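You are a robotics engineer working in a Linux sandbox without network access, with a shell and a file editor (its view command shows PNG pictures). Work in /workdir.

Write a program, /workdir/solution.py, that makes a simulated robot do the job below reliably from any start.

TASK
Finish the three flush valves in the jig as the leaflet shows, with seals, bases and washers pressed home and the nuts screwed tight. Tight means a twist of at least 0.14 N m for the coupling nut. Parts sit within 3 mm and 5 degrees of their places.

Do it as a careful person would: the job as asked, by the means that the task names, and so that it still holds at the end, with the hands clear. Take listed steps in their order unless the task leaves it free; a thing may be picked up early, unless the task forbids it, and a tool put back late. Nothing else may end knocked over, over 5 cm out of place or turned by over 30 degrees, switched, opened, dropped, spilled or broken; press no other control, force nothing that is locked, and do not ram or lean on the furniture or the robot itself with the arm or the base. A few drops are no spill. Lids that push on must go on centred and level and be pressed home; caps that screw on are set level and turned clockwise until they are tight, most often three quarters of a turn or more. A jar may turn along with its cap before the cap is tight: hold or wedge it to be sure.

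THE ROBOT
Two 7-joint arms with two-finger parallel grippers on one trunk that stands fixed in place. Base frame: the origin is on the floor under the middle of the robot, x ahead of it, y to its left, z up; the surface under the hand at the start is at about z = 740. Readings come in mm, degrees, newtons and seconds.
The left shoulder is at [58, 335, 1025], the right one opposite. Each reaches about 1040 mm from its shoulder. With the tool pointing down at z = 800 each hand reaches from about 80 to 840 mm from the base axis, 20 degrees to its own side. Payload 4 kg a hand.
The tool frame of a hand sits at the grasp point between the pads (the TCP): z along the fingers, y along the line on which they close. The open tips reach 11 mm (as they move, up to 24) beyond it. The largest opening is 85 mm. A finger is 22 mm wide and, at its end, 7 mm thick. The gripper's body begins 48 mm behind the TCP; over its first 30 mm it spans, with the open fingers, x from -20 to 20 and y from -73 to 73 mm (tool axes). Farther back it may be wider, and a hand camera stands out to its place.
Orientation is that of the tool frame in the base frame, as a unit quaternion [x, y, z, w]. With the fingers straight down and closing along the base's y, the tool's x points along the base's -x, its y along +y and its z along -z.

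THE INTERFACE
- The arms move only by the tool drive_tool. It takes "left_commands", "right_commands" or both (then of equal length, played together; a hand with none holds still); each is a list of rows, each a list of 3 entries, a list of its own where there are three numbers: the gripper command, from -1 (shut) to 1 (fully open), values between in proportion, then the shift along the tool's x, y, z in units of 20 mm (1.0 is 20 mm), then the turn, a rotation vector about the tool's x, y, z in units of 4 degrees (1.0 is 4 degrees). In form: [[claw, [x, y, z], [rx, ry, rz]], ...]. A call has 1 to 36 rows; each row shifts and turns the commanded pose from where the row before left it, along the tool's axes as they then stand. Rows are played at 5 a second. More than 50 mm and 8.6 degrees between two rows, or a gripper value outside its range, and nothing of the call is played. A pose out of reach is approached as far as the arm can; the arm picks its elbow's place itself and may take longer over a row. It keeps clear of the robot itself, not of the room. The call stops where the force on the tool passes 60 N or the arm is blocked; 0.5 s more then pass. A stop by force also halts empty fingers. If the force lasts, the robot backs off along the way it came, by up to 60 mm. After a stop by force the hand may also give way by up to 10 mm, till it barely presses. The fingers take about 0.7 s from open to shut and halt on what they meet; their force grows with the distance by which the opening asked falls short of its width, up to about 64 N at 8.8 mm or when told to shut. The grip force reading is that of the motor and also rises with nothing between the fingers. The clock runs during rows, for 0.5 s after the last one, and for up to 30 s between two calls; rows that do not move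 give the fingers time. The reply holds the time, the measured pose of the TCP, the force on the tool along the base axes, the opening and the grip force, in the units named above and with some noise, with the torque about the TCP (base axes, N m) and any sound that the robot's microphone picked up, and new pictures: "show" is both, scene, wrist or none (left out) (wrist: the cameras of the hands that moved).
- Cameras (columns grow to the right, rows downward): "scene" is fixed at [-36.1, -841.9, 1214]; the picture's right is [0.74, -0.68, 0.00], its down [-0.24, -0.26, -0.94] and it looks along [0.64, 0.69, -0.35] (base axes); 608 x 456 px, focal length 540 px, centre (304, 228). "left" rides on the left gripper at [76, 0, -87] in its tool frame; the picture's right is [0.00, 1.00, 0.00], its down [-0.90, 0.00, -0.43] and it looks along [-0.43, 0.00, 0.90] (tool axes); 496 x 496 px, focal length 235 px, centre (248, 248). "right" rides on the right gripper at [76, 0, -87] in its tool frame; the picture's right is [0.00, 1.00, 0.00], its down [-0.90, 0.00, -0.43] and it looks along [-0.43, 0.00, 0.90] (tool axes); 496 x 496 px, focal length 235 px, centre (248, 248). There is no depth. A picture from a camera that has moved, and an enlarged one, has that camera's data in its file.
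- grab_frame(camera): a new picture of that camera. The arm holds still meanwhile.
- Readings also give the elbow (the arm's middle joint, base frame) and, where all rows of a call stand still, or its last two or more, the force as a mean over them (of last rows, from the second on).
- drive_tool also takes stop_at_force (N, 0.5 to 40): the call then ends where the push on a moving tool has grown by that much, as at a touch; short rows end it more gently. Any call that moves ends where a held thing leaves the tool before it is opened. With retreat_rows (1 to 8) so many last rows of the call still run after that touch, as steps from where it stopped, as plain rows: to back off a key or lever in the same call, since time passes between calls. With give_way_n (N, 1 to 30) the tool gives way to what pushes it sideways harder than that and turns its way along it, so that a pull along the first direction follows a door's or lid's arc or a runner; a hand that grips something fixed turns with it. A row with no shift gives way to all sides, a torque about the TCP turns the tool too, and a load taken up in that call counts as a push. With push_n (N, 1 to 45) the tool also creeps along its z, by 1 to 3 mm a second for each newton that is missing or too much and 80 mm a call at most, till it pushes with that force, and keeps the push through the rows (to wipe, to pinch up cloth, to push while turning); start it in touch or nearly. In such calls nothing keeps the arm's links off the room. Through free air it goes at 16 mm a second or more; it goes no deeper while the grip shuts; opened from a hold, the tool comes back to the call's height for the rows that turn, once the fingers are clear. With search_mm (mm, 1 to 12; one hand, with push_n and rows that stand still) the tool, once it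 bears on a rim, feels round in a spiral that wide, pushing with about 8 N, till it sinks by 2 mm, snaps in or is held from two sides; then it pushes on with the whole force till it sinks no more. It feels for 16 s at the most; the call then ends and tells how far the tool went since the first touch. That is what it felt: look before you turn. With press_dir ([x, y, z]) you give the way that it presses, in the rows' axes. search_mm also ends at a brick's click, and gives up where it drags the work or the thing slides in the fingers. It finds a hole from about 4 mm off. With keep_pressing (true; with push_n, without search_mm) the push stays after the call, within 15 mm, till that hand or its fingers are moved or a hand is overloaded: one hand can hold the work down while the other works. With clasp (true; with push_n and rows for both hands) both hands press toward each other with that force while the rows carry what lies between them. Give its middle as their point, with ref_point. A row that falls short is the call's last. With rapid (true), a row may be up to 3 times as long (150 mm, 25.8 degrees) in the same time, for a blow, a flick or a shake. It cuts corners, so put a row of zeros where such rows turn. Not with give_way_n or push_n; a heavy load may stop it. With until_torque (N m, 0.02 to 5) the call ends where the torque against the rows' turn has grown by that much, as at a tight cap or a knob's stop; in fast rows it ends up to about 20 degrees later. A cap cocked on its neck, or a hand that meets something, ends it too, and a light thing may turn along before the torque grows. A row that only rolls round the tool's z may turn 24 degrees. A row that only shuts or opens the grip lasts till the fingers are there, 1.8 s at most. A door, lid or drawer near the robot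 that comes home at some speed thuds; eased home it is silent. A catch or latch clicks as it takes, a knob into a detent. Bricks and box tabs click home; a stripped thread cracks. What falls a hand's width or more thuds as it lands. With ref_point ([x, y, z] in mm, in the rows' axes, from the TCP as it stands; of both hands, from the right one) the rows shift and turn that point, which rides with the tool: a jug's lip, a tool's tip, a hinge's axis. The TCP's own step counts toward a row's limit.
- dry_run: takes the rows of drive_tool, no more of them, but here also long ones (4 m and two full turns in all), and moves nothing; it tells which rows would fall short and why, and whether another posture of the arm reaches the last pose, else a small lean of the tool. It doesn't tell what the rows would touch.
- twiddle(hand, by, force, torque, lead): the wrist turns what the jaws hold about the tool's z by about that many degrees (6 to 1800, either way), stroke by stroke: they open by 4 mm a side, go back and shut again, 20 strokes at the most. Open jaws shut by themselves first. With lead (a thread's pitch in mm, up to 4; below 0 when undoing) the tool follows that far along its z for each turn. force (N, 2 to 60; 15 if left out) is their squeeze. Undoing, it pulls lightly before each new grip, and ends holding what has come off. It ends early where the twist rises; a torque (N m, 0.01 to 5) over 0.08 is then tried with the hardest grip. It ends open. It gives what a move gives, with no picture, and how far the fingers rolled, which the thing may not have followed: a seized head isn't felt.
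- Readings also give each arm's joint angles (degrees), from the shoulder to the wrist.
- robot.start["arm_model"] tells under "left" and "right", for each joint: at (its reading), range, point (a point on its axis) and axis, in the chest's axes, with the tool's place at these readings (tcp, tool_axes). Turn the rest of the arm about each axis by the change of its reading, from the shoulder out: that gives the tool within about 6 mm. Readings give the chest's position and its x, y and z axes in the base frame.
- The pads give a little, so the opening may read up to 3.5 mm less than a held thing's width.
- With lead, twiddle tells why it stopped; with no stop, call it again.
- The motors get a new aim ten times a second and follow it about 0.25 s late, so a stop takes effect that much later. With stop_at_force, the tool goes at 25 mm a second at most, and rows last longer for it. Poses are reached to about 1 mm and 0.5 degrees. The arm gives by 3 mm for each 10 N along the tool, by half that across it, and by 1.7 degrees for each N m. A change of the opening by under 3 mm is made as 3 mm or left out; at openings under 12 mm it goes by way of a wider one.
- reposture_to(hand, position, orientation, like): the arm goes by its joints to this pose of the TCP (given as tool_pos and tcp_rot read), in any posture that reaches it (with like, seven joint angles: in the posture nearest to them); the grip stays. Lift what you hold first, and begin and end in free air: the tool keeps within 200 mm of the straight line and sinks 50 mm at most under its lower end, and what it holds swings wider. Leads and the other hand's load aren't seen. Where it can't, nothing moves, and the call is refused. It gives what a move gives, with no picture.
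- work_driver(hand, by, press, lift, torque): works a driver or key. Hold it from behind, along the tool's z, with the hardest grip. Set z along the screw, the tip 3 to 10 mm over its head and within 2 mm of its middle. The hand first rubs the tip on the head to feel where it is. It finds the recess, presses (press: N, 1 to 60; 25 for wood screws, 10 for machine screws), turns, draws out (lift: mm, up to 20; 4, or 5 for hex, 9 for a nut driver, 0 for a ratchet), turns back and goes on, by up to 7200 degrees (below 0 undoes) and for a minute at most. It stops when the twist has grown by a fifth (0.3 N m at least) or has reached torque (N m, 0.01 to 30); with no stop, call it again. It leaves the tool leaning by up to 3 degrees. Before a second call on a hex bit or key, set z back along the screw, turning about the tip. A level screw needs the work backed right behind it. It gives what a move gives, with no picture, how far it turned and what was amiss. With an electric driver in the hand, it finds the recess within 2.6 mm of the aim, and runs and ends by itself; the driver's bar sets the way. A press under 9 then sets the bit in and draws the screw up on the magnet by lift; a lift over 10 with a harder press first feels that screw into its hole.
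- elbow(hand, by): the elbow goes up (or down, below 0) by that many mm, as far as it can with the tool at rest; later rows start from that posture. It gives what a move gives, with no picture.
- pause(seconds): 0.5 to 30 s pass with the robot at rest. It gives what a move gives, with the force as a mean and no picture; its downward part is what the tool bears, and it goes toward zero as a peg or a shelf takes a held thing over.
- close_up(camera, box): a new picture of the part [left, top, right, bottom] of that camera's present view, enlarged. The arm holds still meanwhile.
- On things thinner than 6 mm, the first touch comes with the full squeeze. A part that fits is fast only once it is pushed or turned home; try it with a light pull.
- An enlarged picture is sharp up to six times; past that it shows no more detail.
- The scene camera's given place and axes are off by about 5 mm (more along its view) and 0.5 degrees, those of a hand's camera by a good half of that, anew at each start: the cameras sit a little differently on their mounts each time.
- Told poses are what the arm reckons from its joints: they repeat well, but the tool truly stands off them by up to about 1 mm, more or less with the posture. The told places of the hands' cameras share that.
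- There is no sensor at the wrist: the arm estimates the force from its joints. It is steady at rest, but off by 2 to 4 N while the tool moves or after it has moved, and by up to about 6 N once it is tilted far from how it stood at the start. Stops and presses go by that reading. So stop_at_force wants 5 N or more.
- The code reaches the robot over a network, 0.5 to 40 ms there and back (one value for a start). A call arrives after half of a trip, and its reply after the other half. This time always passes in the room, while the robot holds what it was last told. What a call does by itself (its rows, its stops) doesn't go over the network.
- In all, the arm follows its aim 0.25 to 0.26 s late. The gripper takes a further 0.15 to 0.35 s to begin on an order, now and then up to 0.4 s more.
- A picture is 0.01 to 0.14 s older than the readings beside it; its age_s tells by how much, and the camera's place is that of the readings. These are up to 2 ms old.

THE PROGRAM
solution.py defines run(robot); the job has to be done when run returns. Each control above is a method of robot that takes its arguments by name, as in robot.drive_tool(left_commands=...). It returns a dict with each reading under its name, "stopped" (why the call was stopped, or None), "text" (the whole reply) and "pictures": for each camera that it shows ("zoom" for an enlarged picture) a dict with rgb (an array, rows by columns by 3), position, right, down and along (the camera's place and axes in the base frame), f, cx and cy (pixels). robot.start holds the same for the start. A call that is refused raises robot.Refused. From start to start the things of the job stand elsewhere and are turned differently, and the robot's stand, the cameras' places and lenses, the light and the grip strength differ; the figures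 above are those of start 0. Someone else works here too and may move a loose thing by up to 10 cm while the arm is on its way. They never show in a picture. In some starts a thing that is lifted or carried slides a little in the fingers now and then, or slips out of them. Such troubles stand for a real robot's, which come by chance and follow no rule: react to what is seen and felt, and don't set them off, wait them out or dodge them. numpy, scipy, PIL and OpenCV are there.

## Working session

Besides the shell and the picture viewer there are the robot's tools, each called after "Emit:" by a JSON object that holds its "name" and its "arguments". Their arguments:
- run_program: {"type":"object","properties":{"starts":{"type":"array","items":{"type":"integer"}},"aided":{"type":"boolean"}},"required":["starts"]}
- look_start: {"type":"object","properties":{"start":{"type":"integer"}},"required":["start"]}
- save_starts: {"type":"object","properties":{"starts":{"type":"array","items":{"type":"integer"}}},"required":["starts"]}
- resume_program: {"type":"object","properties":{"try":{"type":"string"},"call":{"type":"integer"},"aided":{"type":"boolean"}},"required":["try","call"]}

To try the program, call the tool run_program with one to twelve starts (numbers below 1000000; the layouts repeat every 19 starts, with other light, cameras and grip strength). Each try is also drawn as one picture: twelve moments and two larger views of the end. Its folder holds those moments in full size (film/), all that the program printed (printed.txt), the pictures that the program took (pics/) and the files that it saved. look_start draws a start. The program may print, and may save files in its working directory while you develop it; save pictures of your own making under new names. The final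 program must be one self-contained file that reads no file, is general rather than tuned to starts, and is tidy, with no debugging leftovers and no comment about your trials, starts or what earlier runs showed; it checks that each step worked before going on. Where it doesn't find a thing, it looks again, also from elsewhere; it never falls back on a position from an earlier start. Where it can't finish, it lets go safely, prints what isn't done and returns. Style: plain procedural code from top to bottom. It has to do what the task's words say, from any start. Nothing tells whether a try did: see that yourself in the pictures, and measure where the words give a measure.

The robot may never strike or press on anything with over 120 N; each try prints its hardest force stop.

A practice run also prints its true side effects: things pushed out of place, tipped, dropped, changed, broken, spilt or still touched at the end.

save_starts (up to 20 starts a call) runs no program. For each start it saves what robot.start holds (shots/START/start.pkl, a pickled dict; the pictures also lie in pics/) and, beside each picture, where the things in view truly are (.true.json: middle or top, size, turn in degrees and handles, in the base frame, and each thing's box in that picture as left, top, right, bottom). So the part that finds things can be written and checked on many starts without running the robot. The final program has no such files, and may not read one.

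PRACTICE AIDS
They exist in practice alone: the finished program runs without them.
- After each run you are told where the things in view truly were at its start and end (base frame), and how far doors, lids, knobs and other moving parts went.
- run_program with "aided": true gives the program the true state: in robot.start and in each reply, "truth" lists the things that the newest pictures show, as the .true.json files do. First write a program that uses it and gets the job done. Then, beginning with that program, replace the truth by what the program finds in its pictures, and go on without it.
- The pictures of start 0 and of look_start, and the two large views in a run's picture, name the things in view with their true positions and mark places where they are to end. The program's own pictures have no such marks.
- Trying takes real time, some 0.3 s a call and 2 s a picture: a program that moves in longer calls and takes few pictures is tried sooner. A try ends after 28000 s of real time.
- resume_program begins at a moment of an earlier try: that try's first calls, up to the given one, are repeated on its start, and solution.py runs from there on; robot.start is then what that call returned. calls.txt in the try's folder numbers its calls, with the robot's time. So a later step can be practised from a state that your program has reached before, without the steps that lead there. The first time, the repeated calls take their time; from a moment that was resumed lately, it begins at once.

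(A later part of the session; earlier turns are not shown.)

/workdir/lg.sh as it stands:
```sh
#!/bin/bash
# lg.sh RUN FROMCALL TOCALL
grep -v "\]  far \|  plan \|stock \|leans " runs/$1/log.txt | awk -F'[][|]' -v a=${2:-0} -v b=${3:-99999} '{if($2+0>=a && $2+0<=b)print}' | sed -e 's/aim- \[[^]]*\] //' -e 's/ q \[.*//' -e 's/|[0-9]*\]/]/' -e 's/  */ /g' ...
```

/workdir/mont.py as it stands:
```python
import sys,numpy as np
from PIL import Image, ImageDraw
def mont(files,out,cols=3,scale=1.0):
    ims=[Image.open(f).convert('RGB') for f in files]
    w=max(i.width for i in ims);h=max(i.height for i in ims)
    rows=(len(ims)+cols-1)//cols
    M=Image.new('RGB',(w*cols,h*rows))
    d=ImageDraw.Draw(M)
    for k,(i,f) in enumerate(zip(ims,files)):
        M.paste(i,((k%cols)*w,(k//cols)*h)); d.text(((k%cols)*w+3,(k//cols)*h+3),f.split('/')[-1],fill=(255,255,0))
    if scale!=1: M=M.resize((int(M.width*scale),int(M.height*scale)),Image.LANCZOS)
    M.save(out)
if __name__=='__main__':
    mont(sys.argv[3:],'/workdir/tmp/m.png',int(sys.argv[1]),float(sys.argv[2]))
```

```bash
cd /workdir && sed -n 1,330p src/f_steps.py
```

```text
# ---------------------------------------------------------------- picking up and putting back

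def holding(hand):
    """Whether the fingers still stand as wide as their load. The soft washer leaves more doubt."""
    held = job.held[hand]
    return bool(held) and not held.lost and abs(width(hand) - PART[held.kind].size) < (7 if held.kind == "washer" else 4.5)


def check_hold(hand):
    if not holding(hand):
        raise Trouble(f"the {job.held[hand].kind} is no longer in the {hand} hand")


def held_place(hand):
    """The held part's kind, centre and axis in the room."""
    held, (pos, rot) = job.held[hand], pose(hand)
    return held.kind, pos + rot @ held.centre, rot @ held.axis


def put_pose(hand, rot, centre, axis):
    """The pose near the given tool axes that puts the held part at a centre and along an axis."""
    held = job.held[hand]
    rot = swing(rot @ held.axis, axis) @ rot
    return centre - rot @ held.centre, rot


def measure_hold(hand, covers=()):
    """Looks how the part sits in the fingers, first as if it had not turned in them and then ever wider."""
    check_hold(hand)
    held, (pos, rot) = job.held[hand], pose(hand)
    kind, centre, axis = held_place(hand)
    spec = PART[kind]
    view = zoom(hand, centre + spec.at * axis, spec.frame + 4)
    shape, heights = ("hanging valve", (0, 100)) if kind == "valve" else (kind, (-1000, 1000))
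    squash = max(1 - width(hand) / 63.8, 0) if kind == "washer" else 0
    best = centre, axis, 0.0
    for slack, lean, tip in (((7, 1, 10), 0.3 if kind == "washer" else 2, 0), ((9, 1, 12), 2, 12), ((14, 1, 30), 3, 26)):
        if best[2] < spec.sure + (0.25 if tip < 20 else 0.05):
            fit = fit_part(view, shape, centre, axis, slack, lean, covers, heights, rot, tip, squash)
            best = fit if fit[2] > best[2] + 0.06 else best
    if best[2] < spec.sure:
        held.lost, held.doubts = kind == "washer" and width(hand) < 61, held.doubts + 1
        raise Trouble(f"the {kind} cannot be made out in the {hand} hand")
    held.centre, held.axis = rot.T @ (best[0] - pos), rot.T @ best[1]


def grasp_pose(part, rot):
    spec = PART[part.kind]
    return part.centre + spec.at * part.axis - rot @ spec.pads, rot


def plan_grasp(hand, part, leans):
    """The best tool axes for taking a part, and their merit. leans maps each lean to its own merit."""
    headings = [bearing(part.axis)] if part.kind == "valve" else range(-170, 190, 10)
    if part.kind == "washer":
        headings = [wrap(bearing(job.bars[:, 0]) + side + off) for side in (0, 180) for off in (0, -8, 8, -16, 16)]
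    options = [(heading, lean) for heading in headings for lean in leans]
    poses = [grasp_pose(part, aim(*option)) for option in options]
    balls = hand_balls(PART[part.kind].open)
    merits = rate_all(hand, [[(pos + up * UP, rot) for up in (0, 40, 80, 120)] for pos, rot in poses], balls, ("table", part.name))
    merits += [leans[lean] - 0.03 * abs(wrap(heading - 20)) for heading, lean in options]
    return merits.max(), poses[merits.argmax()][1]


def choose_part(hand, kind, leans, near):
    """The loose part of a kind that is best to take, and the tool axes for it."""
    for look in range(3):
        plans = [(*plan_grasp(hand, part, leans), part) for part in job.loose if part.kind == kind]
        plans = [plan for plan in plans if plan[0] > -90]
        if plans:
            _, rot, part = max(plans, key=lambda plan: plan[0] - 0.15 * np.linalg.norm(plan[2].centre - near))
            return part, rot
        if look < 2:
            take_stock(survey([], look))
    raise Trouble(f"no {kind} can be found within reach")


def fetch(hand, kind, leans, near):
    """Finds a part, looks at it afresh from above and from close by, and picks it up."""
    spec = PART[kind]
    part, rot = choose_part(hand, kind, leans, near)
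    heading, lean = bearing(np.cross(UP, rot[:, 1])), np.degrees(np.arcsin(rot[2, 0]))
    middle = part.centre - 30 * part.axis * (kind == "valve")
    travel(hand, *viewpoint(hand, middle, (330, 280, 380), around(heading, 60, 20), around(lean + 5, 20, 10), [part.name]), spec.open)
    rest()
    take_stock([snap(hand)], part.centre)
    part, rot = choose_part(hand, kind, leans, part.centre)
    hover = (80 if kind == "valve" else 45) * UP
    travel(hand, grasp_pose(part, rot)[0] + hover, rot)
    rest()
    view = zoom(hand, part.centre + spec.at / 2 * part.axis, spec.frame + 8)
    centre, axis, share = fit_part(view, kind, part.centre, part.axis, (7, 7, 1), 2 if spec.tip else 0.2)
    if share < spec.sure:
        raise Trouble(f"the {kind} is not where it was seen")
    spin = turn(UP, wrap(bearing(axis) - bearing(part.axis))) if spec.tip else np.eye(3)
    part.centre, part.axis, rot = centre, spin @ part.axis, spin @ rot
    pos, _ = grasp_pose(part, rot)
    settle(hand, pos + 0.7 * hover, rot)
    if slide(hand, pos, rot, 5, stop_at_force=9) and np.linalg.norm(pose(hand)[0] - pos) > 3:
        shift(hand, hover)
        raise Trouble(f"the fingers met something on their way to the {kind}")
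    grip(hand, spec.shut)
    pos, rot = pose(hand)
    job.held[hand] = SimpleNamespace(kind=kind, centre=rot.T @ (part.centre - pos), axis=rot.T @ part.axis, origin=part, rot=rot, lost=False, doubts=0)
    job.loose = [one for one in job.loose if one is not part]
    note_solids()
    check_hold(hand)
    glide(hand, pos + 16 * UP, step=6)
    glide(hand, pos + 110 * UP)
    check_hold(hand)


def put_back(hand):
    """Sets the held part down where it was taken."""
    held = job.held[hand]
    part = held.origin
    pos, rot = put_pose(hand, held.rot, part.centre, part.axis)
    travel(hand, pos + 90 * UP, rot)
    settle(hand, pos + 25 * UP, rot)
    slide(hand, pos - UP, rot, 4, stop_at_force=6)
    let_go(hand)
    job.loose.append(part)
    note_solids()
    shift(hand, 90 * UP)


def let_go(hand):
    grip(hand, PART[job.held[hand].kind].open)
    job.held[hand] = None


# ---------------------------------------------------------------- the valves

def face_loop(hand, stack):
    """Brings a camera to the front of the valve's loop."""
    loop = stack.cup[hand] + 25 * UP + 25 * level(job.front)
    headings = around(job.front + 180, 30, 7.5)
    travel(hand, *viewpoint(hand, loop, (230, 270, 190), headings, (55, 50, 45, 60, 40), ["jig", "cups", stack.name]))
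    rest()


def measure_loop(hand, stack, toward):
    """By how many degrees the valve's loop is turned away from the jig's front."""
    foot = stack.centre - 145 * stack.axis
    view = zoom(hand, foot + 15 * level(job.front + toward), 62)
    frame = np.column_stack([view.axes[:, 0], np.cross(UP, view.axes[:, 0]), UP])
    centre, axis, _ = fit_part(view, "valve", stack.centre, stack.axis, (4, 0.5, 1), 0.1, heights=(-160, -105), frame=frame)
    out, merit = fit_loop(view, centre, axis, level(job.front + toward), 45)
    if merit < 0.2:
        raise Trouble(f"the loop of the {stack.name} cannot be made out")
    return wrap(bearing(out) - job.front)


def seat_valve(stack):
    """Takes a valve with the left hand and lowers it into its cup, the loop through the slot."""
    hand, cup = "left", stack.cup["left"]
    if not job.held[hand]:
        fetch(hand, "valve", {-11.5: 0, -8: -3}, cup)
    upright = [put_pose(hand, aim(job.front + side, 75), cup, UP) for side in (80, 85, 90)]
    merits = rate_all(hand, [[(pos + z * UP, rot) for z in (VALVE_HEIGHT, 365)] for pos, rot in upright], hand_balls(85), gap=8)
    pos, rot = upright[np.argmax(merits - [0, 1, 2])]
    travel(hand, pos + 375 * UP, rot)
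    rest(1)
    measure_hold(hand)
    settle(hand, *put_pose(hand, rot, cup + 360 * UP, UP))
    pos, rot = put_pose(hand, rot, cup + (CUP_FOOT + 182) * UP, UP)
    if not slide(hand, pos, rot, 6, stop_at_force=10):
        # Should the stem rest beside the hole in the cup's floor, a stir lets it drop through.
        drive(hand, [(pos + 3.5 * level(way), rot) for way in range(0, 400, 36)] + [(pos, rot)])
        slide(hand, *put_pose(hand, rot, cup + (VALVE_HEIGHT - 14) * UP, UP), 6, stop_at_force=10)
    if holding(hand) and held_place(hand)[1][2] > TABLE + VALVE_HEIGHT + 12:
        shift(hand, (TABLE + 375 - held_place(hand)[1][2]) * UP)
        raise Trouble("the valve does not go down into its cup")
    let_go(hand)
    stack.parts.append("valve")
    note_solids()


def check_valve(stack):
    """Looks that the valve stands in its cup, and turns it till its loop points to the front."""
    hand, cup = "left", stack.cup["left"]
    home = cup + VALVE_HEIGHT * UP
    centre, axis, share = fit_part(zoom(hand, home + 40 * UP, 75), "valve", home, UP, (4, 4, 4), 1.5, heights=(0, 100))
    if share < PART["valve"].sure or np.linalg.norm(centre - home) > 5:
        raise Trouble(f"the {stack.name} is not seated in its cup")
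    face_loop("right", stack)
    off = measure_loop("right", stack, 20)
    for _ in range(4):
        if abs(off) < 2:
            return
        sweep = np.clip(off, -35, 35)
        revolve(hand, cup, UP, wrap(job.front + 90 + max(sweep, 0) - attitude(hand)[0]))
        grip(hand, 64)
        revolve(hand, cup, UP, -sweep)
        grip(hand, 85)
        off = measure_loop("right", stack, off - sweep)
    raise Trouble(f"the loop of the {stack.name} does not turn to the front")


def fit_valve(stack):
    if "valve" not in stack.parts:
        seat_valve(stack)
    check_valve(stack)
    shift("left", -60 * pose("left")[1][:, 2] + 15 * UP)


# ---------------------------------------------------------------- seals, bases, washers and nuts

def cup_leans(stack, kind):
    """The merit of each lean of the right hand for work on this valve."""
    spec, leans = PART[kind], {}
    point = stack.cup["right"] + (VALVE_HEIGHT + spec.home + spec.at) * UP
    for lean in (25, 30, 35, 40, 20, 15, 10):
        poses = [(point + (60 if kind != "nut" else 10) * UP - aim(h, lean) @ spec.pads, aim(h, lean)) for h in range(-30, 110, 10)]
        merits = np.sort([min(posture("right", *p)[0] - 20, 0) for p in poses])[-8 if kind == "nut" else -3]
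        if merits > -14:
            leans[lean] = merits - 0.4 * abs(lean - 25)
    return leans


def measure_stack(stack, view, covers=()):
    """Updates how the valve stands from the picture of its top part."""
    kind = "base" if "base" in stack.parts else "valve"
    low, top = (25, 83) if kind == "base" else (40, 59)
    for slack, height in ((8, 55), (4, 55), (2, top)):
        above = [placed(stack, one) for one in stack.parts[stack.parts.index(kind) + 1:]]
        centre, axis, share = fit_part(view, *placed(stack, kind), (slack, slack, 1), 0.7, [*covers, *above], (low, 100))
        if share < 0.35 or (height == top and share < PART[kind].sure):
            raise Trouble(f"the top of the {stack.name} cannot be made out")
        note_top(stack, centre + height * axis, PART[kind].home + height)


def note_top(stack, point, height):
    """Updates how the valve stands from a point on its axis, so high over its middle."""
    stack.axis = unit(point - stack.cup["right"] - SEAT_HEIGHT * UP)
    stack.centre = point - height * stack.axis
    note_solids()


def line_up(stack, kind, headings):
    """Measures the held part and the valve with one camera, and brings the part over the valve. Returns the tool axes."""
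    hand, above = "right", {"seal": 28, "base": 50, "washer": 72, "nut": 36}[kind]
    back = 70 if kind == "base" else 60

    def stations(heading):
        _, centre, axis = placed(stack, kind)
        lean = angle(job.held[hand].axis, [0, 0, -1])
        pos, rot = put_pose(hand, aim(heading, lean), centre, axis)
        return (pos + above * axis - back * level(heading), rot), (pos + above * axis, rot), (pos, rot)

    groups = [stations(heading) for heading in headings]
    merits = rate_all(hand, groups, outline_balls(hand), [stack.name]) - 0.05 * abs(np.array(headings) - headings[0])
    if merits.max() < -90:
        raise Trouble(f"the {kind} cannot be brought to the {stack.name} as it is held")
    heading = headings[merits.argmax()]
    travel(hand, *stations(heading)[0])
    rest()
    measure_hold(hand)
    top = stack.centre + (115 if "base" in stack.parts else 65) * stack.axis
    measure_stack(stack, zoom(hand, top, 52), [held_place(hand)])
    glide(hand, *stations(heading)[1])
    return stations(heading)[2][1]


def lower(stack, kind, rot, start, touch):
    """Lowers the held part from start until it bears no higher than touch over its home. Returns the force when free."""
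    hand = "right"
    _, centre, axis = placed(stack, kind)
    settle(hand, *put_pose(hand, rot, centre + start * axis, axis))
    rest()
    free, heights = force(hand)[2], [1000]
    while len(heights) < 3 or heights[-2] - heights[-1] > 2:
        slide(hand, *put_pose(hand, rot, centre - 6 * axis, axis), 3, stop_at_force=7)
        check_hold(hand)
        heights.append((held_place(hand)[1] - centre) @ axis)
        if heights[-1] <= touch:
            return free
    slide(hand, *put_pose(hand, rot, centre + (start + 10) * axis, axis), 8)
    raise Trouble(f"the {kind} does not go onto the {stack.name}")


def press(hand, axis, free, most):
    """Pushes down harder and harder until something snaps in, then takes the load off. Returns whether it snapped."""
    snapped = heard("snap")
    for newtons in (15, 21, 27, 33, 39, 45):
        if not snapped and newtons <= most:
            job.aim[hand] = pose(hand)
            drive(hand, [job.aim[hand]] * 6, push_n=newtons, press_dir=(-job.aim[hand][1].T @ axis).tolist())
            snapped = heard("snap")
    for _ in range(5):
        job.aim[hand], excess = pose(hand), force(hand)[2] - free
        if excess > 2.5:
            shift(hand, axis * excess / 2)
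    return snapped


def press_with_tips(stack, kind):
    """Presses a part that lies loose on the valve home with the two finger tips."""
    hand = "right"
    opening, height = {"seal": (24, 3), "base": (34, 83), "washer": (50, 6)}[kind]
    _, centre, axis = placed(stack, kind)
    face, corner, rot = centre + height * axis, np.array([-10, 0, tip_reach(opening)]), pose(hand)[1]
    glide(hand, face + 18 * axis - rot @ corner, rot, 10)
    grip(hand, opening)
    settle(hand, face + 9 * axis - rot @ corner, rot)
    free = force(hand)[2]
    slide(hand, face - 7 * axis - rot @ corner, rot, 3, stop_at_force=8)
    snapped = press(hand, axis, free, 45)
    shift(hand, 6 * axis)
    grip(hand, PART[kind].open)
    return snapped


def look_at_top(stack, kind):
    """Raises the hand and measures a part on the valve: how far it is off its place along the axis and across it."""
    hand, spec = "right", PART[kind]
    _, home, axis = placed(stack, kind)
    rot = pose(hand)[1]
    glide(hand, home + (spec.at + (75 if kind == "washer" else 45)) * axis - rot @ spec.pads, rot)
    rest()
    covers = [placed(stack, "base")] if kind == "washer" else [placed(stack, "valve")] if kind == "seal" else []
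    centre, tilted, share = fit_part(zoom(hand, home + spec.at * axis, spec.frame), kind, home, axis, (4, 4, 4), 1.5, covers)
    return share > spec.sure and np.linalg.norm(centre - home) < 5 and angle(tilted, axis) < 5


def fit_push(stack, kind):
    """Fetches a seal, base or washer, sets it on the valve and presses it home."""
    hand = "right"
```

```bash
cd /workdir && sed -n 331,600p src/f_steps.py; cat src/z_debug.py
```

```text
    if kind not in stack.parts:
        if not job.held[hand]:
            fetch(hand, kind, cup_leans(stack, kind), stack.centre)
        rot = line_up(stack, kind, around(25, 60, 10))
        start, touch, most = {"seal": (9, 5, 33), "base": (22, 5, 45), "washer": (52, 14, 0)}[kind]
        free = lower(stack, kind, rot, start, touch)
        stack.snapped = press(hand, stack.axis, free, most)
        let_go(hand)
        stack.parts.append(kind)
        note_solids()
    if not stack.snapped:
        stack.snapped = press_with_tips(stack, kind)
    if not look_at_top(stack, kind):
        raise Trouble(f"the {kind} is not seen in its place on the {stack.name}")
    if not stack.snapped:
        raise Trouble(f"the {kind} did not snap home on the {stack.name}")


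def hold_body(stack):
    """Takes the left valve round its body, from the free side."""
    hand = "left"
    pos = stack.centre + stack.cup[hand] - stack.cup["right"] + 22 * stack.axis
    rots = [swing(UP, stack.axis) @ aim(job.front + side, lean) for lean in (85, 80, 90) for side in (90, 80, 100)]
    groups = [[(pos - back * rot[:, 2], rot) for back in (95, 45, 0)] for rot in rots]
    merits = rate_all(hand, groups, hand_balls(85), [stack.name], 8) - 0.1 * np.arange(len(groups))
    if merits.max() < -90:
        raise Trouble(f"the {stack.name} is out of the left hand's reach")
    away, near, at = groups[merits.argmax()]
    travel(hand, *away, 85)
    glide(hand, *near, 15)
    job.hold = 85, [near, away]
    slide(hand, *at, 6, stop_at_force=9)
    if abs(grip(hand, PART["valve"].shut) - PART["valve"].size) > 3:
        raise Trouble(f"the fingers missed the {stack.name}")
    return 0


def hold_loop(stack):
    """Takes the valve's loop between the left fingers. Returns by how much that turns the loop."""
    hand = "left"
    foot = stack.cup[hand] + 25 * UP + (stack.axis * [1, 1, 0]) * (25 - SEAT_HEIGHT)
    options = [(off, lean) for off in (0, 8, 16, 24, 32) for lean in (57, 53, 61, 49)]
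    groups = []
    for off, lean in options:
        rot, out = aim(job.front + 180 + off, lean), level(job.front + off)
        pos = foot + 26 * out - rot[:, 2] * tip_reach(4)
        groups.append([(pos + 25 * out - 45 * rot[:, 2], rot), (pos + 25 * out, rot), (pos, rot)])
    merits = rate_all(hand, groups, hand_balls(50), [stack.name], 4) - [0.3 * off + 0.3 * abs(lean - 57) for off, lean in options]
    if merits.max() < -90:
        raise Trouble(f"the loop of the {stack.name} is out of reach")
    (off, _), (away, near, at) = options[merits.argmax()], groups[merits.argmax()]
    travel(hand, *away, 45 + off / 2)
    glide(hand, *near, 12)
    job.hold = 45, [near, away]
    slide(hand, *at, 6, stop_at_force=9)
    if not 2.5 < grip(hand, 0) < 8:
        raise Trouble(f"the fingers missed the loop of the {stack.name}")
    return off


def release_valve():
    if job.hold:
        grip("left", job.hold[0])
        for pos, rot in job.hold[1]:
            slide("left", pos, rot, 12)
        job.hold = None


def twist(hand, centre):
    """The torque on the hand about the vertical through a point, in N m."""
    return job.now[hand + "_torque"][2] + np.cross((pose(hand)[0] - centre) / 1000, force(hand))[2]


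def nut_pose(stack, heading, lean, height=0.0):
    """The pose in which the right hand grips the valve's nut, when that is so high over its home."""
    _, centre, axis = placed(stack, "nut")
    return grasp_pose(SimpleNamespace(kind="nut", centre=centre + height * axis, axis=axis), swing(UP, axis) @ aim(heading, lean))


def stroke(stack, heading, lean, height, **options):
    """Turns the right hand about the nut to a heading, and ends at the given height."""
    start, begin = attitude("right")[0], job.aim["right"]
    count = max(1, int(np.ceil(abs(heading - start) / options.pop("step", 8))))
    first = nut_pose(stack, start, lean, height)
    poses = [(nut_pose(stack, start + t * (heading - start), lean, height), 1 - t) for t in np.arange(1, count + 1) / count]
    return drive("right", [(pos + left * (begin[0] - first[0]), rot) for (pos, rot), left in poses], **options)


def stroke_headings(stack, lean):
    """The widest run of headings through which the right hand can turn the nut: (first, last)."""
    headings = np.arange(-60, 130, 5)
    merits = rate("right", [nut_pose(stack, heading, lean, 5) for heading in headings], hand_balls(68), [stack.name], 8)
    runs = [(5 * (j - i) + 4 * merits[i:j + 1].min() - 0.05 * abs(headings[i] + headings[j] - 50), headings[j], headings[i])
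            for i in range(len(headings)) for j in range(i + 4, min(i + 21, len(headings)))]
    return max(runs)[1:]


def screw_nut(stack, lean, height):
    """Turns the gripped nut clockwise, stroke by stroke, until it is tight twice running."""
    hand, centre = "right", placed(stack, "nut")[1]
    first, last = stroke_headings(stack, lean)
    turned, firm = 0.0, 0
    while turned < 1700:
        start = attitude(hand)[0]
        end = start - 25 if firm else min(last, start - 5)
        if stroke(stack, end, lean, max(height - NUT_PITCH * (start - end) / 360, 0) - 1, step=6, until_torque=0.7):
            revolve(hand, centre, stack.axis, -4, step=2)
        swept, loaded = max(start - attitude(hand)[0], 5), twist(hand, centre)
        grip(hand, 68)
        turned, height = turned + swept, max(height - NUT_PITCH * swept / 360, 0)
        firm = firm + 1 if loaded - twist(hand, centre) > 0.19 and height < 1.5 else 0
        note("stroke", turned, loaded - twist(hand, centre), height, pose(hand)[0], width("left"))
        if firm == 2:
            return
        stroke(stack, min(first, last + 40) if firm else first, lean, height)
        if abs(grip(hand, 0) - PART["nut"].size) > 4:
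            raise Trouble(f"the nut on the {stack.name} is not between the fingers")
    raise Trouble(f"the nut on the {stack.name} does not get tight")


def look_at_nut(stack):
    """Measures the nut on the valve with the right camera. Returns how high it sits over its home."""
    spec = PART["nut"]
    _, home, axis = placed(stack, "nut")
    rest()
    view = zoom("right", home + 15 * axis, spec.frame + 4)
    fits = [fit_part(view, "nut", home + 2 * axis, axis, (aside, aside, 4), 0.3) for aside in (4, 12)]
    centre, _, share = max(fits, key=lambda fit: fit[2])
    if share < spec.sure:
        raise Trouble(f"the nut is not seen on the {stack.name}")
    height = (centre - home) @ axis
    note_top(stack, centre, spec.home + height)
    return height


def reach_nut(stack):
    """Brings the open right hand round the nut on the valve, unless it is there. Returns its lean and the nut's height."""
    hand, lean = "right", attitude("right")[1]
    there = np.linalg.norm(pose(hand)[0] - nut_pose(stack, *attitude(hand))[0]) < 12
    if not there:
        leans = cup_leans(stack, "nut")
        lean = max(leans, key=leans.get)
        travel(hand, *nut_pose(stack, sum(stroke_headings(stack, lean)) / 2, lean, 50), PART["nut"].open)
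    height = look_at_nut(stack)
    if not there:
        glide(hand, *nut_pose(stack, attitude(hand)[0], lean, np.clip(height, 0, NUT_TRAVEL)), 8)
    return lean, height


def straighten(stack):
    """Turns and shifts the finished valve by its nut until it stands upright with its loop to the front."""
    hand, spec = "right", PART["nut"]
    face_loop("left", stack)
    for tries in range(5):
        lean, height = reach_nut(stack)
        if abs(height) > 3.5:
            raise Trouble(f"the nut is not seen screwed down on the {stack.name}")
        off = stack.turned = measure_loop("left", stack, stack.turned)
        centre = placed(stack, "nut")[1]
        miss = (stack.cup[hand] - centre) * [1, 1, 0]
        note("straighten", miss, off)
        if np.linalg.norm(miss) < 1.4 + 0.3 * tries and abs(off) < 2 + 0.4 * tries:
            shift(hand, 60 * UP)
            return
        heading = (sum(stroke_headings(stack, lean)) + off) / 2
        stroke(stack, heading, lean, 0)
        settle(hand, *nut_pose(stack, heading, lean))
        grip(hand, spec.size - 3)
        note_top(stack, centre + miss, spec.home)
        stroke(stack, heading - off, lean, 0, step=4)
        settle(hand, *nut_pose(stack, heading - off, lean))
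        grip(hand, spec.open)
        stack.turned = 0
    raise Trouble(f"the {stack.name} does not stand straight")


def fit_nut(stack):
    """Fetches a nut and screws it on while the left hand keeps the valve from turning."""
    hand = "right"
    if "nut" not in stack.parts and not job.held[hand]:
        park("left")
        fetch(hand, "nut", cup_leans(stack, "nut"), job.stacks[1].cup[hand] + 100 * level(job.front))
    park(hand)
    stack.turned = hold_body(stack) if stack is job.stacks[-1] else hold_loop(stack)
    if "nut" not in stack.parts:
        lower(stack, "nut", line_up(stack, "nut", around(45, 60, 10)), 16, 8.5)
        lean, height = attitude(hand)[1], NUT_TRAVEL
        job.held[hand] = None
        stack.parts.append("nut")
        note_solids()
    else:
        lean, height = reach_nut(stack)
        grip(hand, 0)
    screw_nut(stack, lean, np.clip(height, 0, NUT_TRAVEL))
    grip(hand, PART["nut"].open)
    release_valve()


# ---------------------------------------------------------------- the job

def recover():
    """Frees both hands after a step went wrong."""
    release_valve()
    for hand in HANDS:
        job.aim[hand] = pose(hand)
        if job.held[hand] and not holding(hand):
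            let_go(hand)
            shift(hand, 40 * UP)


def measure_cups(hand):
    """Lets a hand see the cups from close by, for each arm reckons places a little differently."""
    middle, heading = job.stacks[1].cup[hand], 20 if hand == "right" else -20
    travel(hand, *viewpoint(hand, middle + CUP_TOP * UP, (190, 230), around(heading, 30, 15), (25, 35), ["jig", "cups"]))
    rest()
    cups, _ = fit_jig([snap(hand)], middle, turn(UP, job.front + 180), 0.6)
    for stack, cup in zip(job.stacks, cups):
        stack.cup[hand] = cup


def prepare(robot):
    job.robot, job.now = robot, robot.start
    job.arm, job.aim = {hand: read_arm(hand) for hand in HANDS}, {hand: pose(hand) for hand in HANDS}
    job.opening, job.held = {hand: width(hand) for hand in HANDS}, {hand: None for hand in HANDS}
    job.mount, job.table_colour, job.loose, job.stacks, job.bars, job.hold = {}, {}, [], [], np.eye(3), None
    job.solids = {"unknown": [box(TABLE * UP, np.eye(3), (200, -800, 0), (1200, 800, 160)),
                              box(TABLE * UP, np.eye(3), (720, -800, 0), (1200, 800, 280))]}
    views = []
    for hand in HANDS:
        calibrate(hand, robot.start["pictures"][hand])
        views.append(view_of(hand, robot.start["pictures"][hand]))
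        job.table_colour[hand] = table_colour(views[-1])
    survey(views, 0)
    find_table(views)
    find_jig(views)
    find_leaflet(views)
    take_stock(views)
    measure_cups("right")
    park("right")
    measure_cups("left")


def attempt(step, *arguments):
    for tries in range(5):
        try:
            return step(*arguments)
        except Trouble as why:
            print(f"Trouble: {why}")
            recover()
    raise Trouble("giving up")


def run(robot):
    prepare(robot)
    for stack in job.stacks:
        attempt(fit_valve, stack)
    park("left")
    for kind in ("seal", "base", "washer"):
        for stack in job.stacks[::-1]:
            attempt(fit_push, stack, kind)
    for stack in job.stacks:
        attempt(fit_nut, stack)
        attempt(straighten, stack)
    for hand in HANDS[::-1]:
        park(hand)


# ======== development aids, left out of the final file
import pickle as _pk, base64 as _b64, zlib as _zl, time as _tm, traceback as _tb
np.set_printoptions(precision=1,suppress=True,linewidth=200)
DBG=SimpleNamespace(n=0,calls=0,out=None,done=[],last=[],t0=_tm.time(),truth=None,skip=0,loud=False)
def log(*a):
    s='[%d|%.0f] '%(DBG.calls,job.now['t'])+' '.join('%.2f'%x if isinstance(x,(float,np.floating)) else str(x) for x in a)
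    if DBG.out: DBG.out.write(s+'\n');DBG.out.flush()
    elif DBG.loud: print(s)
note=log
def st(hand,tag=''):
    p,R=pose(hand);n=job.now
    log(tag,hand[0],p,'hd %.0f ln %.0f'%(bearing(np.cross(UP,R[:,1])),np.degrees(np.arctan2(R[2,0],-R[2,2]))),'aim-',job.aim[hand][0]-p,'F',n[hand+'_ft_force'],'w',n[hand+'_width'],'ff',n[hand+'_finger_force'],'q',[int(q) for q in n[hand+'_joint angles']])
def overlay(view,points,name):
    im=view.rgb.astype(np.uint8).copy()
    for u,v in project(view,points):
        if abs(u)<3000 and abs(v)<3000: cv2.circle(im,(int((u-.5)*16),int((v-.5)*16)),14,(0,255,0),-1,cv2.LINE_AA,4)
    DBG.n+=1;cv2.imwrite('o%03d_c%d_%s.jpg'%(DBG.n,DBG.calls,name.replace(' ','_')),im[...,::-1])
def keep(name,obj):
    def slim(o):
        if isinstance(o,SimpleNamespace) and hasattr(o,'tone'): return dict({k:v for k,v in vars(o).items() if k not in('tone','rgb')},png=cv2.imencode('.jpg',o.rgb.astype(np.uint8),[1,97])[1])
        if isinstance(o,(list,tuple)): return [slim(x) for x in o]
        return o
    _pk.dump(slim(obj),open(name+'.pkl','wb'))
_fit_part=fit_part
def fit_part(view,kind,centre,axis,*a,**k):
    views=[view];c,ax,s=_fit_part(view,kind,centre,axis,*a,**k)
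    close=views[0].f>300
    tr=''
    if close and DBG.truth:
        t=[x for x in DBG.truth if kind.split()[-1] in x['name'].split()[-1] and 'tilt' in x]
        mid=c+ax*{'seal':1.75,'base':41.5,'washer':3,'nut':10}.get(kind,0)
        if t: x=min(t,key=lambda x:np.linalg.norm(x['centre']-mid));tr='TRUTH err %s tilt %s yaw %s'%(mid-x['centre'],x['tilt'],x['yaw'])
    log('fit' if close else ' far',kind,c,'moved',c-centre,'axis',np.degrees(ax[:2]),'share %.2f'%s,'o%d'%(DBG.n+1) if close else '',tr)
    if close:
        overlay(view,contour(kind,c,ax,view.eye)[0],kind)
        if DBG.out: keep('f%03d'%DBG.n,[views,kind,centre,axis,a,k])
    return c,ax,s
_fit_loop=fit_loop
def fit_loop(view,centre,axis,*a):
    out,m=_fit_loop(view,centre,axis,*a);log('loop %.1f merit %.2f'%(bearing(out),m),'o%d'%(DBG.n+1))
    overlay(view,joined([line(*[centre+r*out+h*axis for r,h in ends],14) for ends in zip(LOOP,LOOP[1:])])[0],'loop')
    if DBG.out: keep('f%03d'%DBG.n,[view,centre,axis,a])
    return out,m
def traced(name,after=None):
    f=globals()[name]
    def g(*a,**k):
        r=f(*a,**k)
        if after: after(r,*a)
        return r
    globals()[name]=g
traced('travel',lambda r,h,*a:st(h,'travel'))
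traced('grip',lambda r,h,o:st(h,'grip %.0f'%o) if not(h=='right' and job.hold) else None)
traced('lower',lambda r,s,k,*a:st('right','lower %.1f'%((held_place('right')[1]-placed(s,k)[1])@s.axis)))
traced('press',lambda r,h,*a:st(h,'press %s'%r))
traced('measure_hold',lambda r,h:log('hold',job.held[h].centre+PART[job.held[h].kind].at*job.held[h].axis,'lean %.1f roll %.1f'%(np.degrees(np.arctan2(job.held[h].axis[0],-job.held[h].axis[2])),np.degrees(job.held[h].axis[1]))))
traced('take_stock',lambda r,v,*a:(log('stock',' '.join('%s(%.0f,%.0f)'%(p.kind[0],*p.centre[:2]) for p in job.loose)),keep('v%d'%DBG.calls,v) if DBG.out else 0))
traced('stroke_headings',lambda r,*a:log('strokes',r))
traced('cup_leans',lambda r,*a:log('leans',{k:round(float(v)) for k,v in r.items()}))
traced('plan_grasp',lambda r,h,p,*a:log('  plan',p.name,'%.0f'%r[0],'hd %.0f'%bearing(np.cross(UP,r[1][:,1]))))
class Spy:
    def __init__(s,r): s.r=r;s.start=r.start;s.Refused=r.Refused
    def __getattr__(s,n):
        f=getattr(s.r,n)
        def g(**k):
            try: r=f(**k)
            except s.Refused as x: log('REFUSED',n,x);raise
            DBG.calls+=1
            if r.get('truth') and r.get('pictures'): DBG.truth=r['truth']
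            ls=[l for l in r['text'].split('\n') if not l.startswith(('left_','right_','chest','t:','taken')) and 'joints allow' not in l and 'f, cx and cy' not in l and l.strip()]
            if ls: log('   >>',n,' | '.join(ls).replace('; the commanded pose is now the measured one','')[:300],'F',r['right_ft_force'] if 'right_commands' in k else r['left_ft_force'] if 'left_commands' in k else '',k.get('push_n',''))
            return r
        return g
def begin(robot):
    job.robot=robot;job.now=robot.start
    job.arm={h:read_arm(h) for h in HANDS};job.aim={h:pose(h) for h in HANDS}
    job.opening={h:85.0 for h in HANDS};job.held={h:None for h in HANDS};job.solids={};job.mount={}
STATE=None
_attempt=attempt
def attempt(step,*a):
    if DBG.skip: DBG.skip-=1;return
    def wrapped(*a):
        log('=====',step.__name__,*[getattr(x,'name',x) for x in a],'real %.0f cpu %.0f'%(_tm.time()-DBG.t0,_tm.process_time()))
        start={'pictures':{h:{k:(v if k!='rgb' else v.shape) for k,v in p.items()} for h,p in job.robot.start['pictures'].items()},'chest position':job.robot.start['chest position']}
        _pk.dump((DBG.calls,len(DBG.done),start,{k:v for k,v in vars(job).items() if k not in('robot','now')}),open('state_%d.pkl'%DBG.calls,'wb'))
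        try: return step(*a)
        except Trouble as why: log('TROUBLE',why);raise
    r=_attempt(wrapped,*a);DBG.done.append(step.__name__);return r
_prepare=prepare;_park=park
def park(hand):
    if not DBG.skip: _park(hand)
def prepare(robot):
    if not STATE: return _prepare(robot)
    DBG.calls,DBG.skip,start,state=_pk.loads(_zl.decompress(_b64.b64decode(STATE)));DBG.done=[0]*DBG.skip
    job.hold=None;vars(job).update(state);job.robot=robot;job.now=robot.start
    for p in start['pictures'].values(): p['rgb']=np.zeros(p['rgb'])
    robot.start=dict(robot.start,**start)
_run=run
def run(robot):
    DBG.out=open('log.txt','w')
    try: _run(Spy(robot))
    except Exception as x:
        DBG.out.write(_tb.format_exc());print('CRASH',repr(x)[:150],_tb.extract_tb(x.__traceback__)[-1][2])
    print('steps done',len(DBG.done),'real %.0f s'%(_tm.time()-DBG.t0));DBG.out.close()
```

```bash
cd /workdir && grep -n "=====\|TROUBLE" runs/038_start28/log.txt | tail -16 | cut -c1-150; ls runs/038_start28 | head -5; ls runs/038_start28/film
```

```text
245:[293|522] ===== fit_push right valve base real 793 cpu 72
272:[328|575] ===== fit_push left valve washer real 874 cpu 77
307:[373|645] ===== fit_push middle valve washer real 971 cpu 82
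339:[414|711] ===== fit_push right valve washer real 1053 cpu 85
365:[455|775] ===== fit_nut right valve real 1131 cpu 88
409:[547|967] ===== straighten right valve real 1524 cpu 95
424:[564|985] ===== fit_nut middle valve real 1546 cpu 98
470:[680|1252] TROUBLE the nut on the middle valve does not get tight
472:[683|1256] ===== fit_nut middle valve real 2143 cpu 105
507:[772|1470] TROUBLE the nut on the middle valve does not get tight
509:[775|1474] ===== fit_nut middle valve real 2579 cpu 108
538:[864|1686] TROUBLE the nut on the middle valve does not get tight
540:[867|1690] ===== fit_nut middle valve real 2954 cpu 110
569:[956|1902] TROUBLE the nut on the middle valve does not get tight
571:[959|1906] ===== fit_nut middle valve real 3341 cpu 112
601:[1053|2141] TROUBLE the nut on the middle valve does not get tight
calls.txt
f001.pkl
f002.pkl
f003.pkl
f004.pkl
00_0s.png
01_65s.png
02_120s.png
03_207s.png
04_332s.png
05_510s.png
06_780s.png
07_965s.png
08_1189s.png
09_1469s.png
10_1816s.png
11_2145s.png
```

```bash
cd /workdir && ./lg.sh 038_start28 564 775 190
```

```text
[564] ===== fit_nut middle valve real 1546 cpu 98
[569] travel l [430.1 440.2 1100.1] hd -0 ln 18 F [-0.2, -0.7, 1.1] w 44.70 ff 0.00
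[572] travel r [449.4 -126.2 948.6] hd 20 ln 30 F [1.5, -0.8, -0.2] w 78.00 ff 0.00
[575] travel r [537.8 -94.2 808.2] hd 20 ln 25 F [2.3, -1.1, -0.4] w 78.00 ff 0.10
[577] fit nut [541.7 -92.8 739.3] moved [0.7 0.5 -0.7] axis [0. 0.] share 0.97 o86 TRUTH err [-2.3 1.2 -0.7] tilt 0 yaw -63.0
[581] grip 0 r [537. -94.4 763.7] hd 20 ln 25 F [1.5, -0.4, 0.2] w 57.70 ff 60.80
[586] travel r [430. -440.3 1100.4] hd -0 ln 18 F [2.2, 0.7, -0.8] w 57.70 ff 60.10
[593] grip 61 l [411.6 74.4 810.5] hd 32 ln 49 F [-1.6, -1.0, 2.6] w 60.90 ff 0.10
[593] travel l [411.6 74.4 810.5] hd 32 ln 49 F [-1.6, -1.0, 2.6] w 60.90 ff 0.10
[596] grip 0 l [461.4 105.7 782.2] hd 32 ln 49 F [-1.4, -1.7, 3.1] w 4.90 ff 59.30
[600] travel r [452.7 85.8 1091.6] hd 45 ln 25 F [1.0, -1.9, -0.6] w 57.70 ff 60.40
[602] fit nut [456.5 90.6 1068.1] moved [0.5 1.5 -0.] axis [-1.4 -1.4] share 0.82 o87 TRUTH err [-1.8 0.3 -0.9] tilt 0 yaw -37.0
[602] hold [0.5 -0.7 12.8] lean 22.6 roll -0.1
[603] fit base [490.3 125.3 960.7] moved [-7.8 -5.5 0.8] axis [0.4 0.2] share 0.62 o88 TRUTH err [-0.4 1.4 -0.8] tilt 5 yaw 163.0
[603] fit base [492.3 126.4 961.2] moved [-0.8 -0.6 0.4] axis [-4.1 -2.5] share 0.96 o89 TRUTH err [-1.7 0.6 -0.5] tilt 5 yaw 163.0
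[603] fit base [492.3 126.4 961.1] moved [0.8 0.3 0.] axis [-4.1 -2.5] share 0.96 o90 TRUTH err [-1.7 0.6 -0.5] tilt 5 yaw 163.0
[608] >> drive_tool stopped in row 7 (right hand): touch F [1.0, 0.4, -0.5] 
[608] lower 5.6 r [482.4 117.9 1062.6] hd 45 ln 27 F [1.0, 0.4, -0.5] w 57.70 ff 59.80
[608] strokes (np.int64(75), np.int64(-25))
[610] stroke 69.89 0.03 5.61 [480.5 123.3 1061.2] 4.90
[614] stroke 169.61 -0.15 5.06 [482.6 123.9 1060.] 4.90
[618] stroke 269.65 0.13 4.50 [481.8 123.3 1059.7] 4.90
[622] stroke 369.49 0.08 3.95 [481.4 123.9 1059.7] 4.90
[626] stroke 469.47 0.03 3.39 [482.3 123.7 1058.6] 4.90
[630] stroke 569.27 0.30 2.84 [481.4 123.8 1058.3] 4.90
[634] stroke 669.00 0.09 2.28 [482.8 123.1 1057.1] 4.90
[638] stroke 768.87 0.21 1.73 [482.8 124. 1057.1] 4.90
[642] stroke 868.63 0.10 1.17 [482.2 123.5 1058.6] 4.90
[645] >> drive_tool heard: pop F [1.8, 1.7, 3.3] 
[646] stroke 968.22 0.05 0.62 [480.9 124.3 1055.1] 4.90
[650] stroke 1068.21 -0.21 0.07 [481.5 123.5 1055.3] 4.90
[654] stroke 1168.25 -0.15 0 [482.8 123.7 1055.2] 4.90
[658] stroke 1268.13 0.04 0 [481.1 124. 1054.4] 4.90
[662] stroke 1368.18 0.04 0 [482.2 124.5 1057.4] 4.90
[666] stroke 1468.55 0.06 0 [481.4 124.6 1054.4] 4.90
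[670] stroke 1568.54 0.01 0 [482.9 124.7 1056.3] 4.90
[674] stroke 1668.03 0.01 0 [481.1 124.4 1054.] 4.90
[678] stroke 1767.88 -0.04 0 [482.4 124.7 1057.] 4.90
[680] TROUBLE the nut on the middle valve does not get tight
[681] grip 45 l [461.2 105.6 782.2] hd 32 ln 49 F [-1.7, -1.7, 0.9] w 44.70 ff 0.10
[683] ===== fit_nut middle valve real 2143 cpu 105
[684] >> reposture_to heard: pop F 
[687] travel r [429.7 -440. 1100.1] hd 0 ln 18 F [0.9, 0.2, -0.7] w 57.70 ff 59.50
[689] grip 61 l [414.4 76.8 807.] hd 32 ln 53 F [-1.5, -2.4, 2.2] w 60.90 ff 0.00
[689] travel l [414.4 76.8 807.] hd 32 ln 53 F [-1.5, -2.4, 2.2] w 60.90 ff 0.00
[692] grip 0 l [467. 108.2 780.3] hd 32 ln 53 F [-0.3, -2.5, 2.5] w 4.90 ff 58.10
[692] strokes (np.int64(75), np.int64(-25))
[696] travel r [478.7 118.8 1106.7] hd 25 ln 29 F [0.4, -0.7, -0.7] w 78.30 ff 0.10
[698] fit nut [489.9 125.1 1032.] moved [3. 2. -2.9] axis [-3.5 -2.2] share 0.24 o91 TRUTH err [31.3 34.7 -37.] tilt 0 yaw -37.0
[698] fit nut [498.6 131.6 1036.8] moved [11.7 8.4 1.9] axis [-3.5 -2.2] share 0.55 o92 TRUTH err [40. 41.2 -32.3] tilt 0 yaw -37.0
[700] strokes (np.int64(75), np.int64(-25))
[702] stroke 50.17 -0.04 2.57 [494.6 132.7 1060.] 4.90
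[706] stroke 150.53 0.06 2.01 [494.2 133.5 1058.4] 4.90
[710] stroke 250.68 -0.00 1.46 [495.2 134. 1060.4] 4.90
[714] stroke 350.72 -0.01 0.90 [494.3 134. 1057.4] 4.90
[718] stroke 451.30 0.01 0.34 [495.1 134.3 1056.9] 4.90
[722] stroke 551.30 0.02 0 [494.5 134. 1059.1] 4.90
[726] stroke 651.63 0.05 0 [494.3 133.7 1056.2] 4.90
[730] stroke 751.80 0.09 0 [494.4 134.2 1056.] 4.90
[734] stroke 852.31 0.02 0 [495.7 133.9 1056.4] 4.90
[737] >> drive_tool the right forearm leant on something, up to 13 N F [0.8, -0.4, -1.2] 
[738] >> drive_tool the right forearm leant on something, up to 15 N F [0.9, 0.3, -0.5] 
[738] stroke 952.64 0.11 0 [495.9 133.5 1057.6] 4.90
[739] >> drive_tool the right forearm leant on something, up to 12 N F [0.0, -2.1, -1.8] 
[742] stroke 1053.42 0.03 0 [494.7 133.8 1057.2] 4.90
[746] stroke 1153.98 0.08 0 [493.8 133.6 1058.3] 4.90
[750] stroke 1254.48 0.07 0 [494.7 132.7 1057.1] 4.90
[754] stroke 1354.65 0.13 0 [494.9 133.6 1056.5] 4.90
[758] stroke 1455.07 0.02 0 [493.8 133. 1059.3] 4.90
[762] stroke 1555.42 -0.05 0 [494.6 133.7 1056.5] 4.90
[765] >> drive_tool the right forearm leant on something, up to 8 N F [0.4, -0.1, 2.3] 
[766] >> drive_tool the left upper arm leant on something, up to 9 N F [1.1, -0.3, -0.8] 
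[766] stroke 1655.72 -0.01 0 [495. 133.1 1058.1] 4.90
[770] stroke 1756.58 0.00 0 [494.6 133.3 1055.5] 4.90
[772] TROUBLE the nut on the middle valve does not get tight
[773] grip 45 l [467.1 108.3 780.3] hd 32 ln 53 F [-1.5, -2.2, 2.9] w 44.70 ff 0.20
[775] ===== fit_nut middle valve real 2579 cpu 108
```

```bash
cd /workdir && ls runs/038_start28 | grep -v "pkl\|jpg"; cat runs/038_start28/printed.txt | tail -20; python3 mont.py 3 0.7 runs/038_start28/film/07_965s.png runs/038_start28/film/08_1189s.png runs/038_start28/film/09_1469s.png runs/038_start28/o090*.jpg runs/038_start28/o091*.jpg runs/038_start28/o092*.jpg
```

```text
calls.txt
film
film.png
log.txt
pics
printed.txt
solution.py
Trouble: the nut on the middle valve does not get tight
Trouble: the nut on the middle valve does not get tight
Trouble: the nut on the middle valve does not get tight
Trouble: the nut on the middle valve does not get tight
Trouble: the nut on the middle valve does not get tight
CRASH Trouble('giving up') attempt
steps done 14 real 3855 s
```

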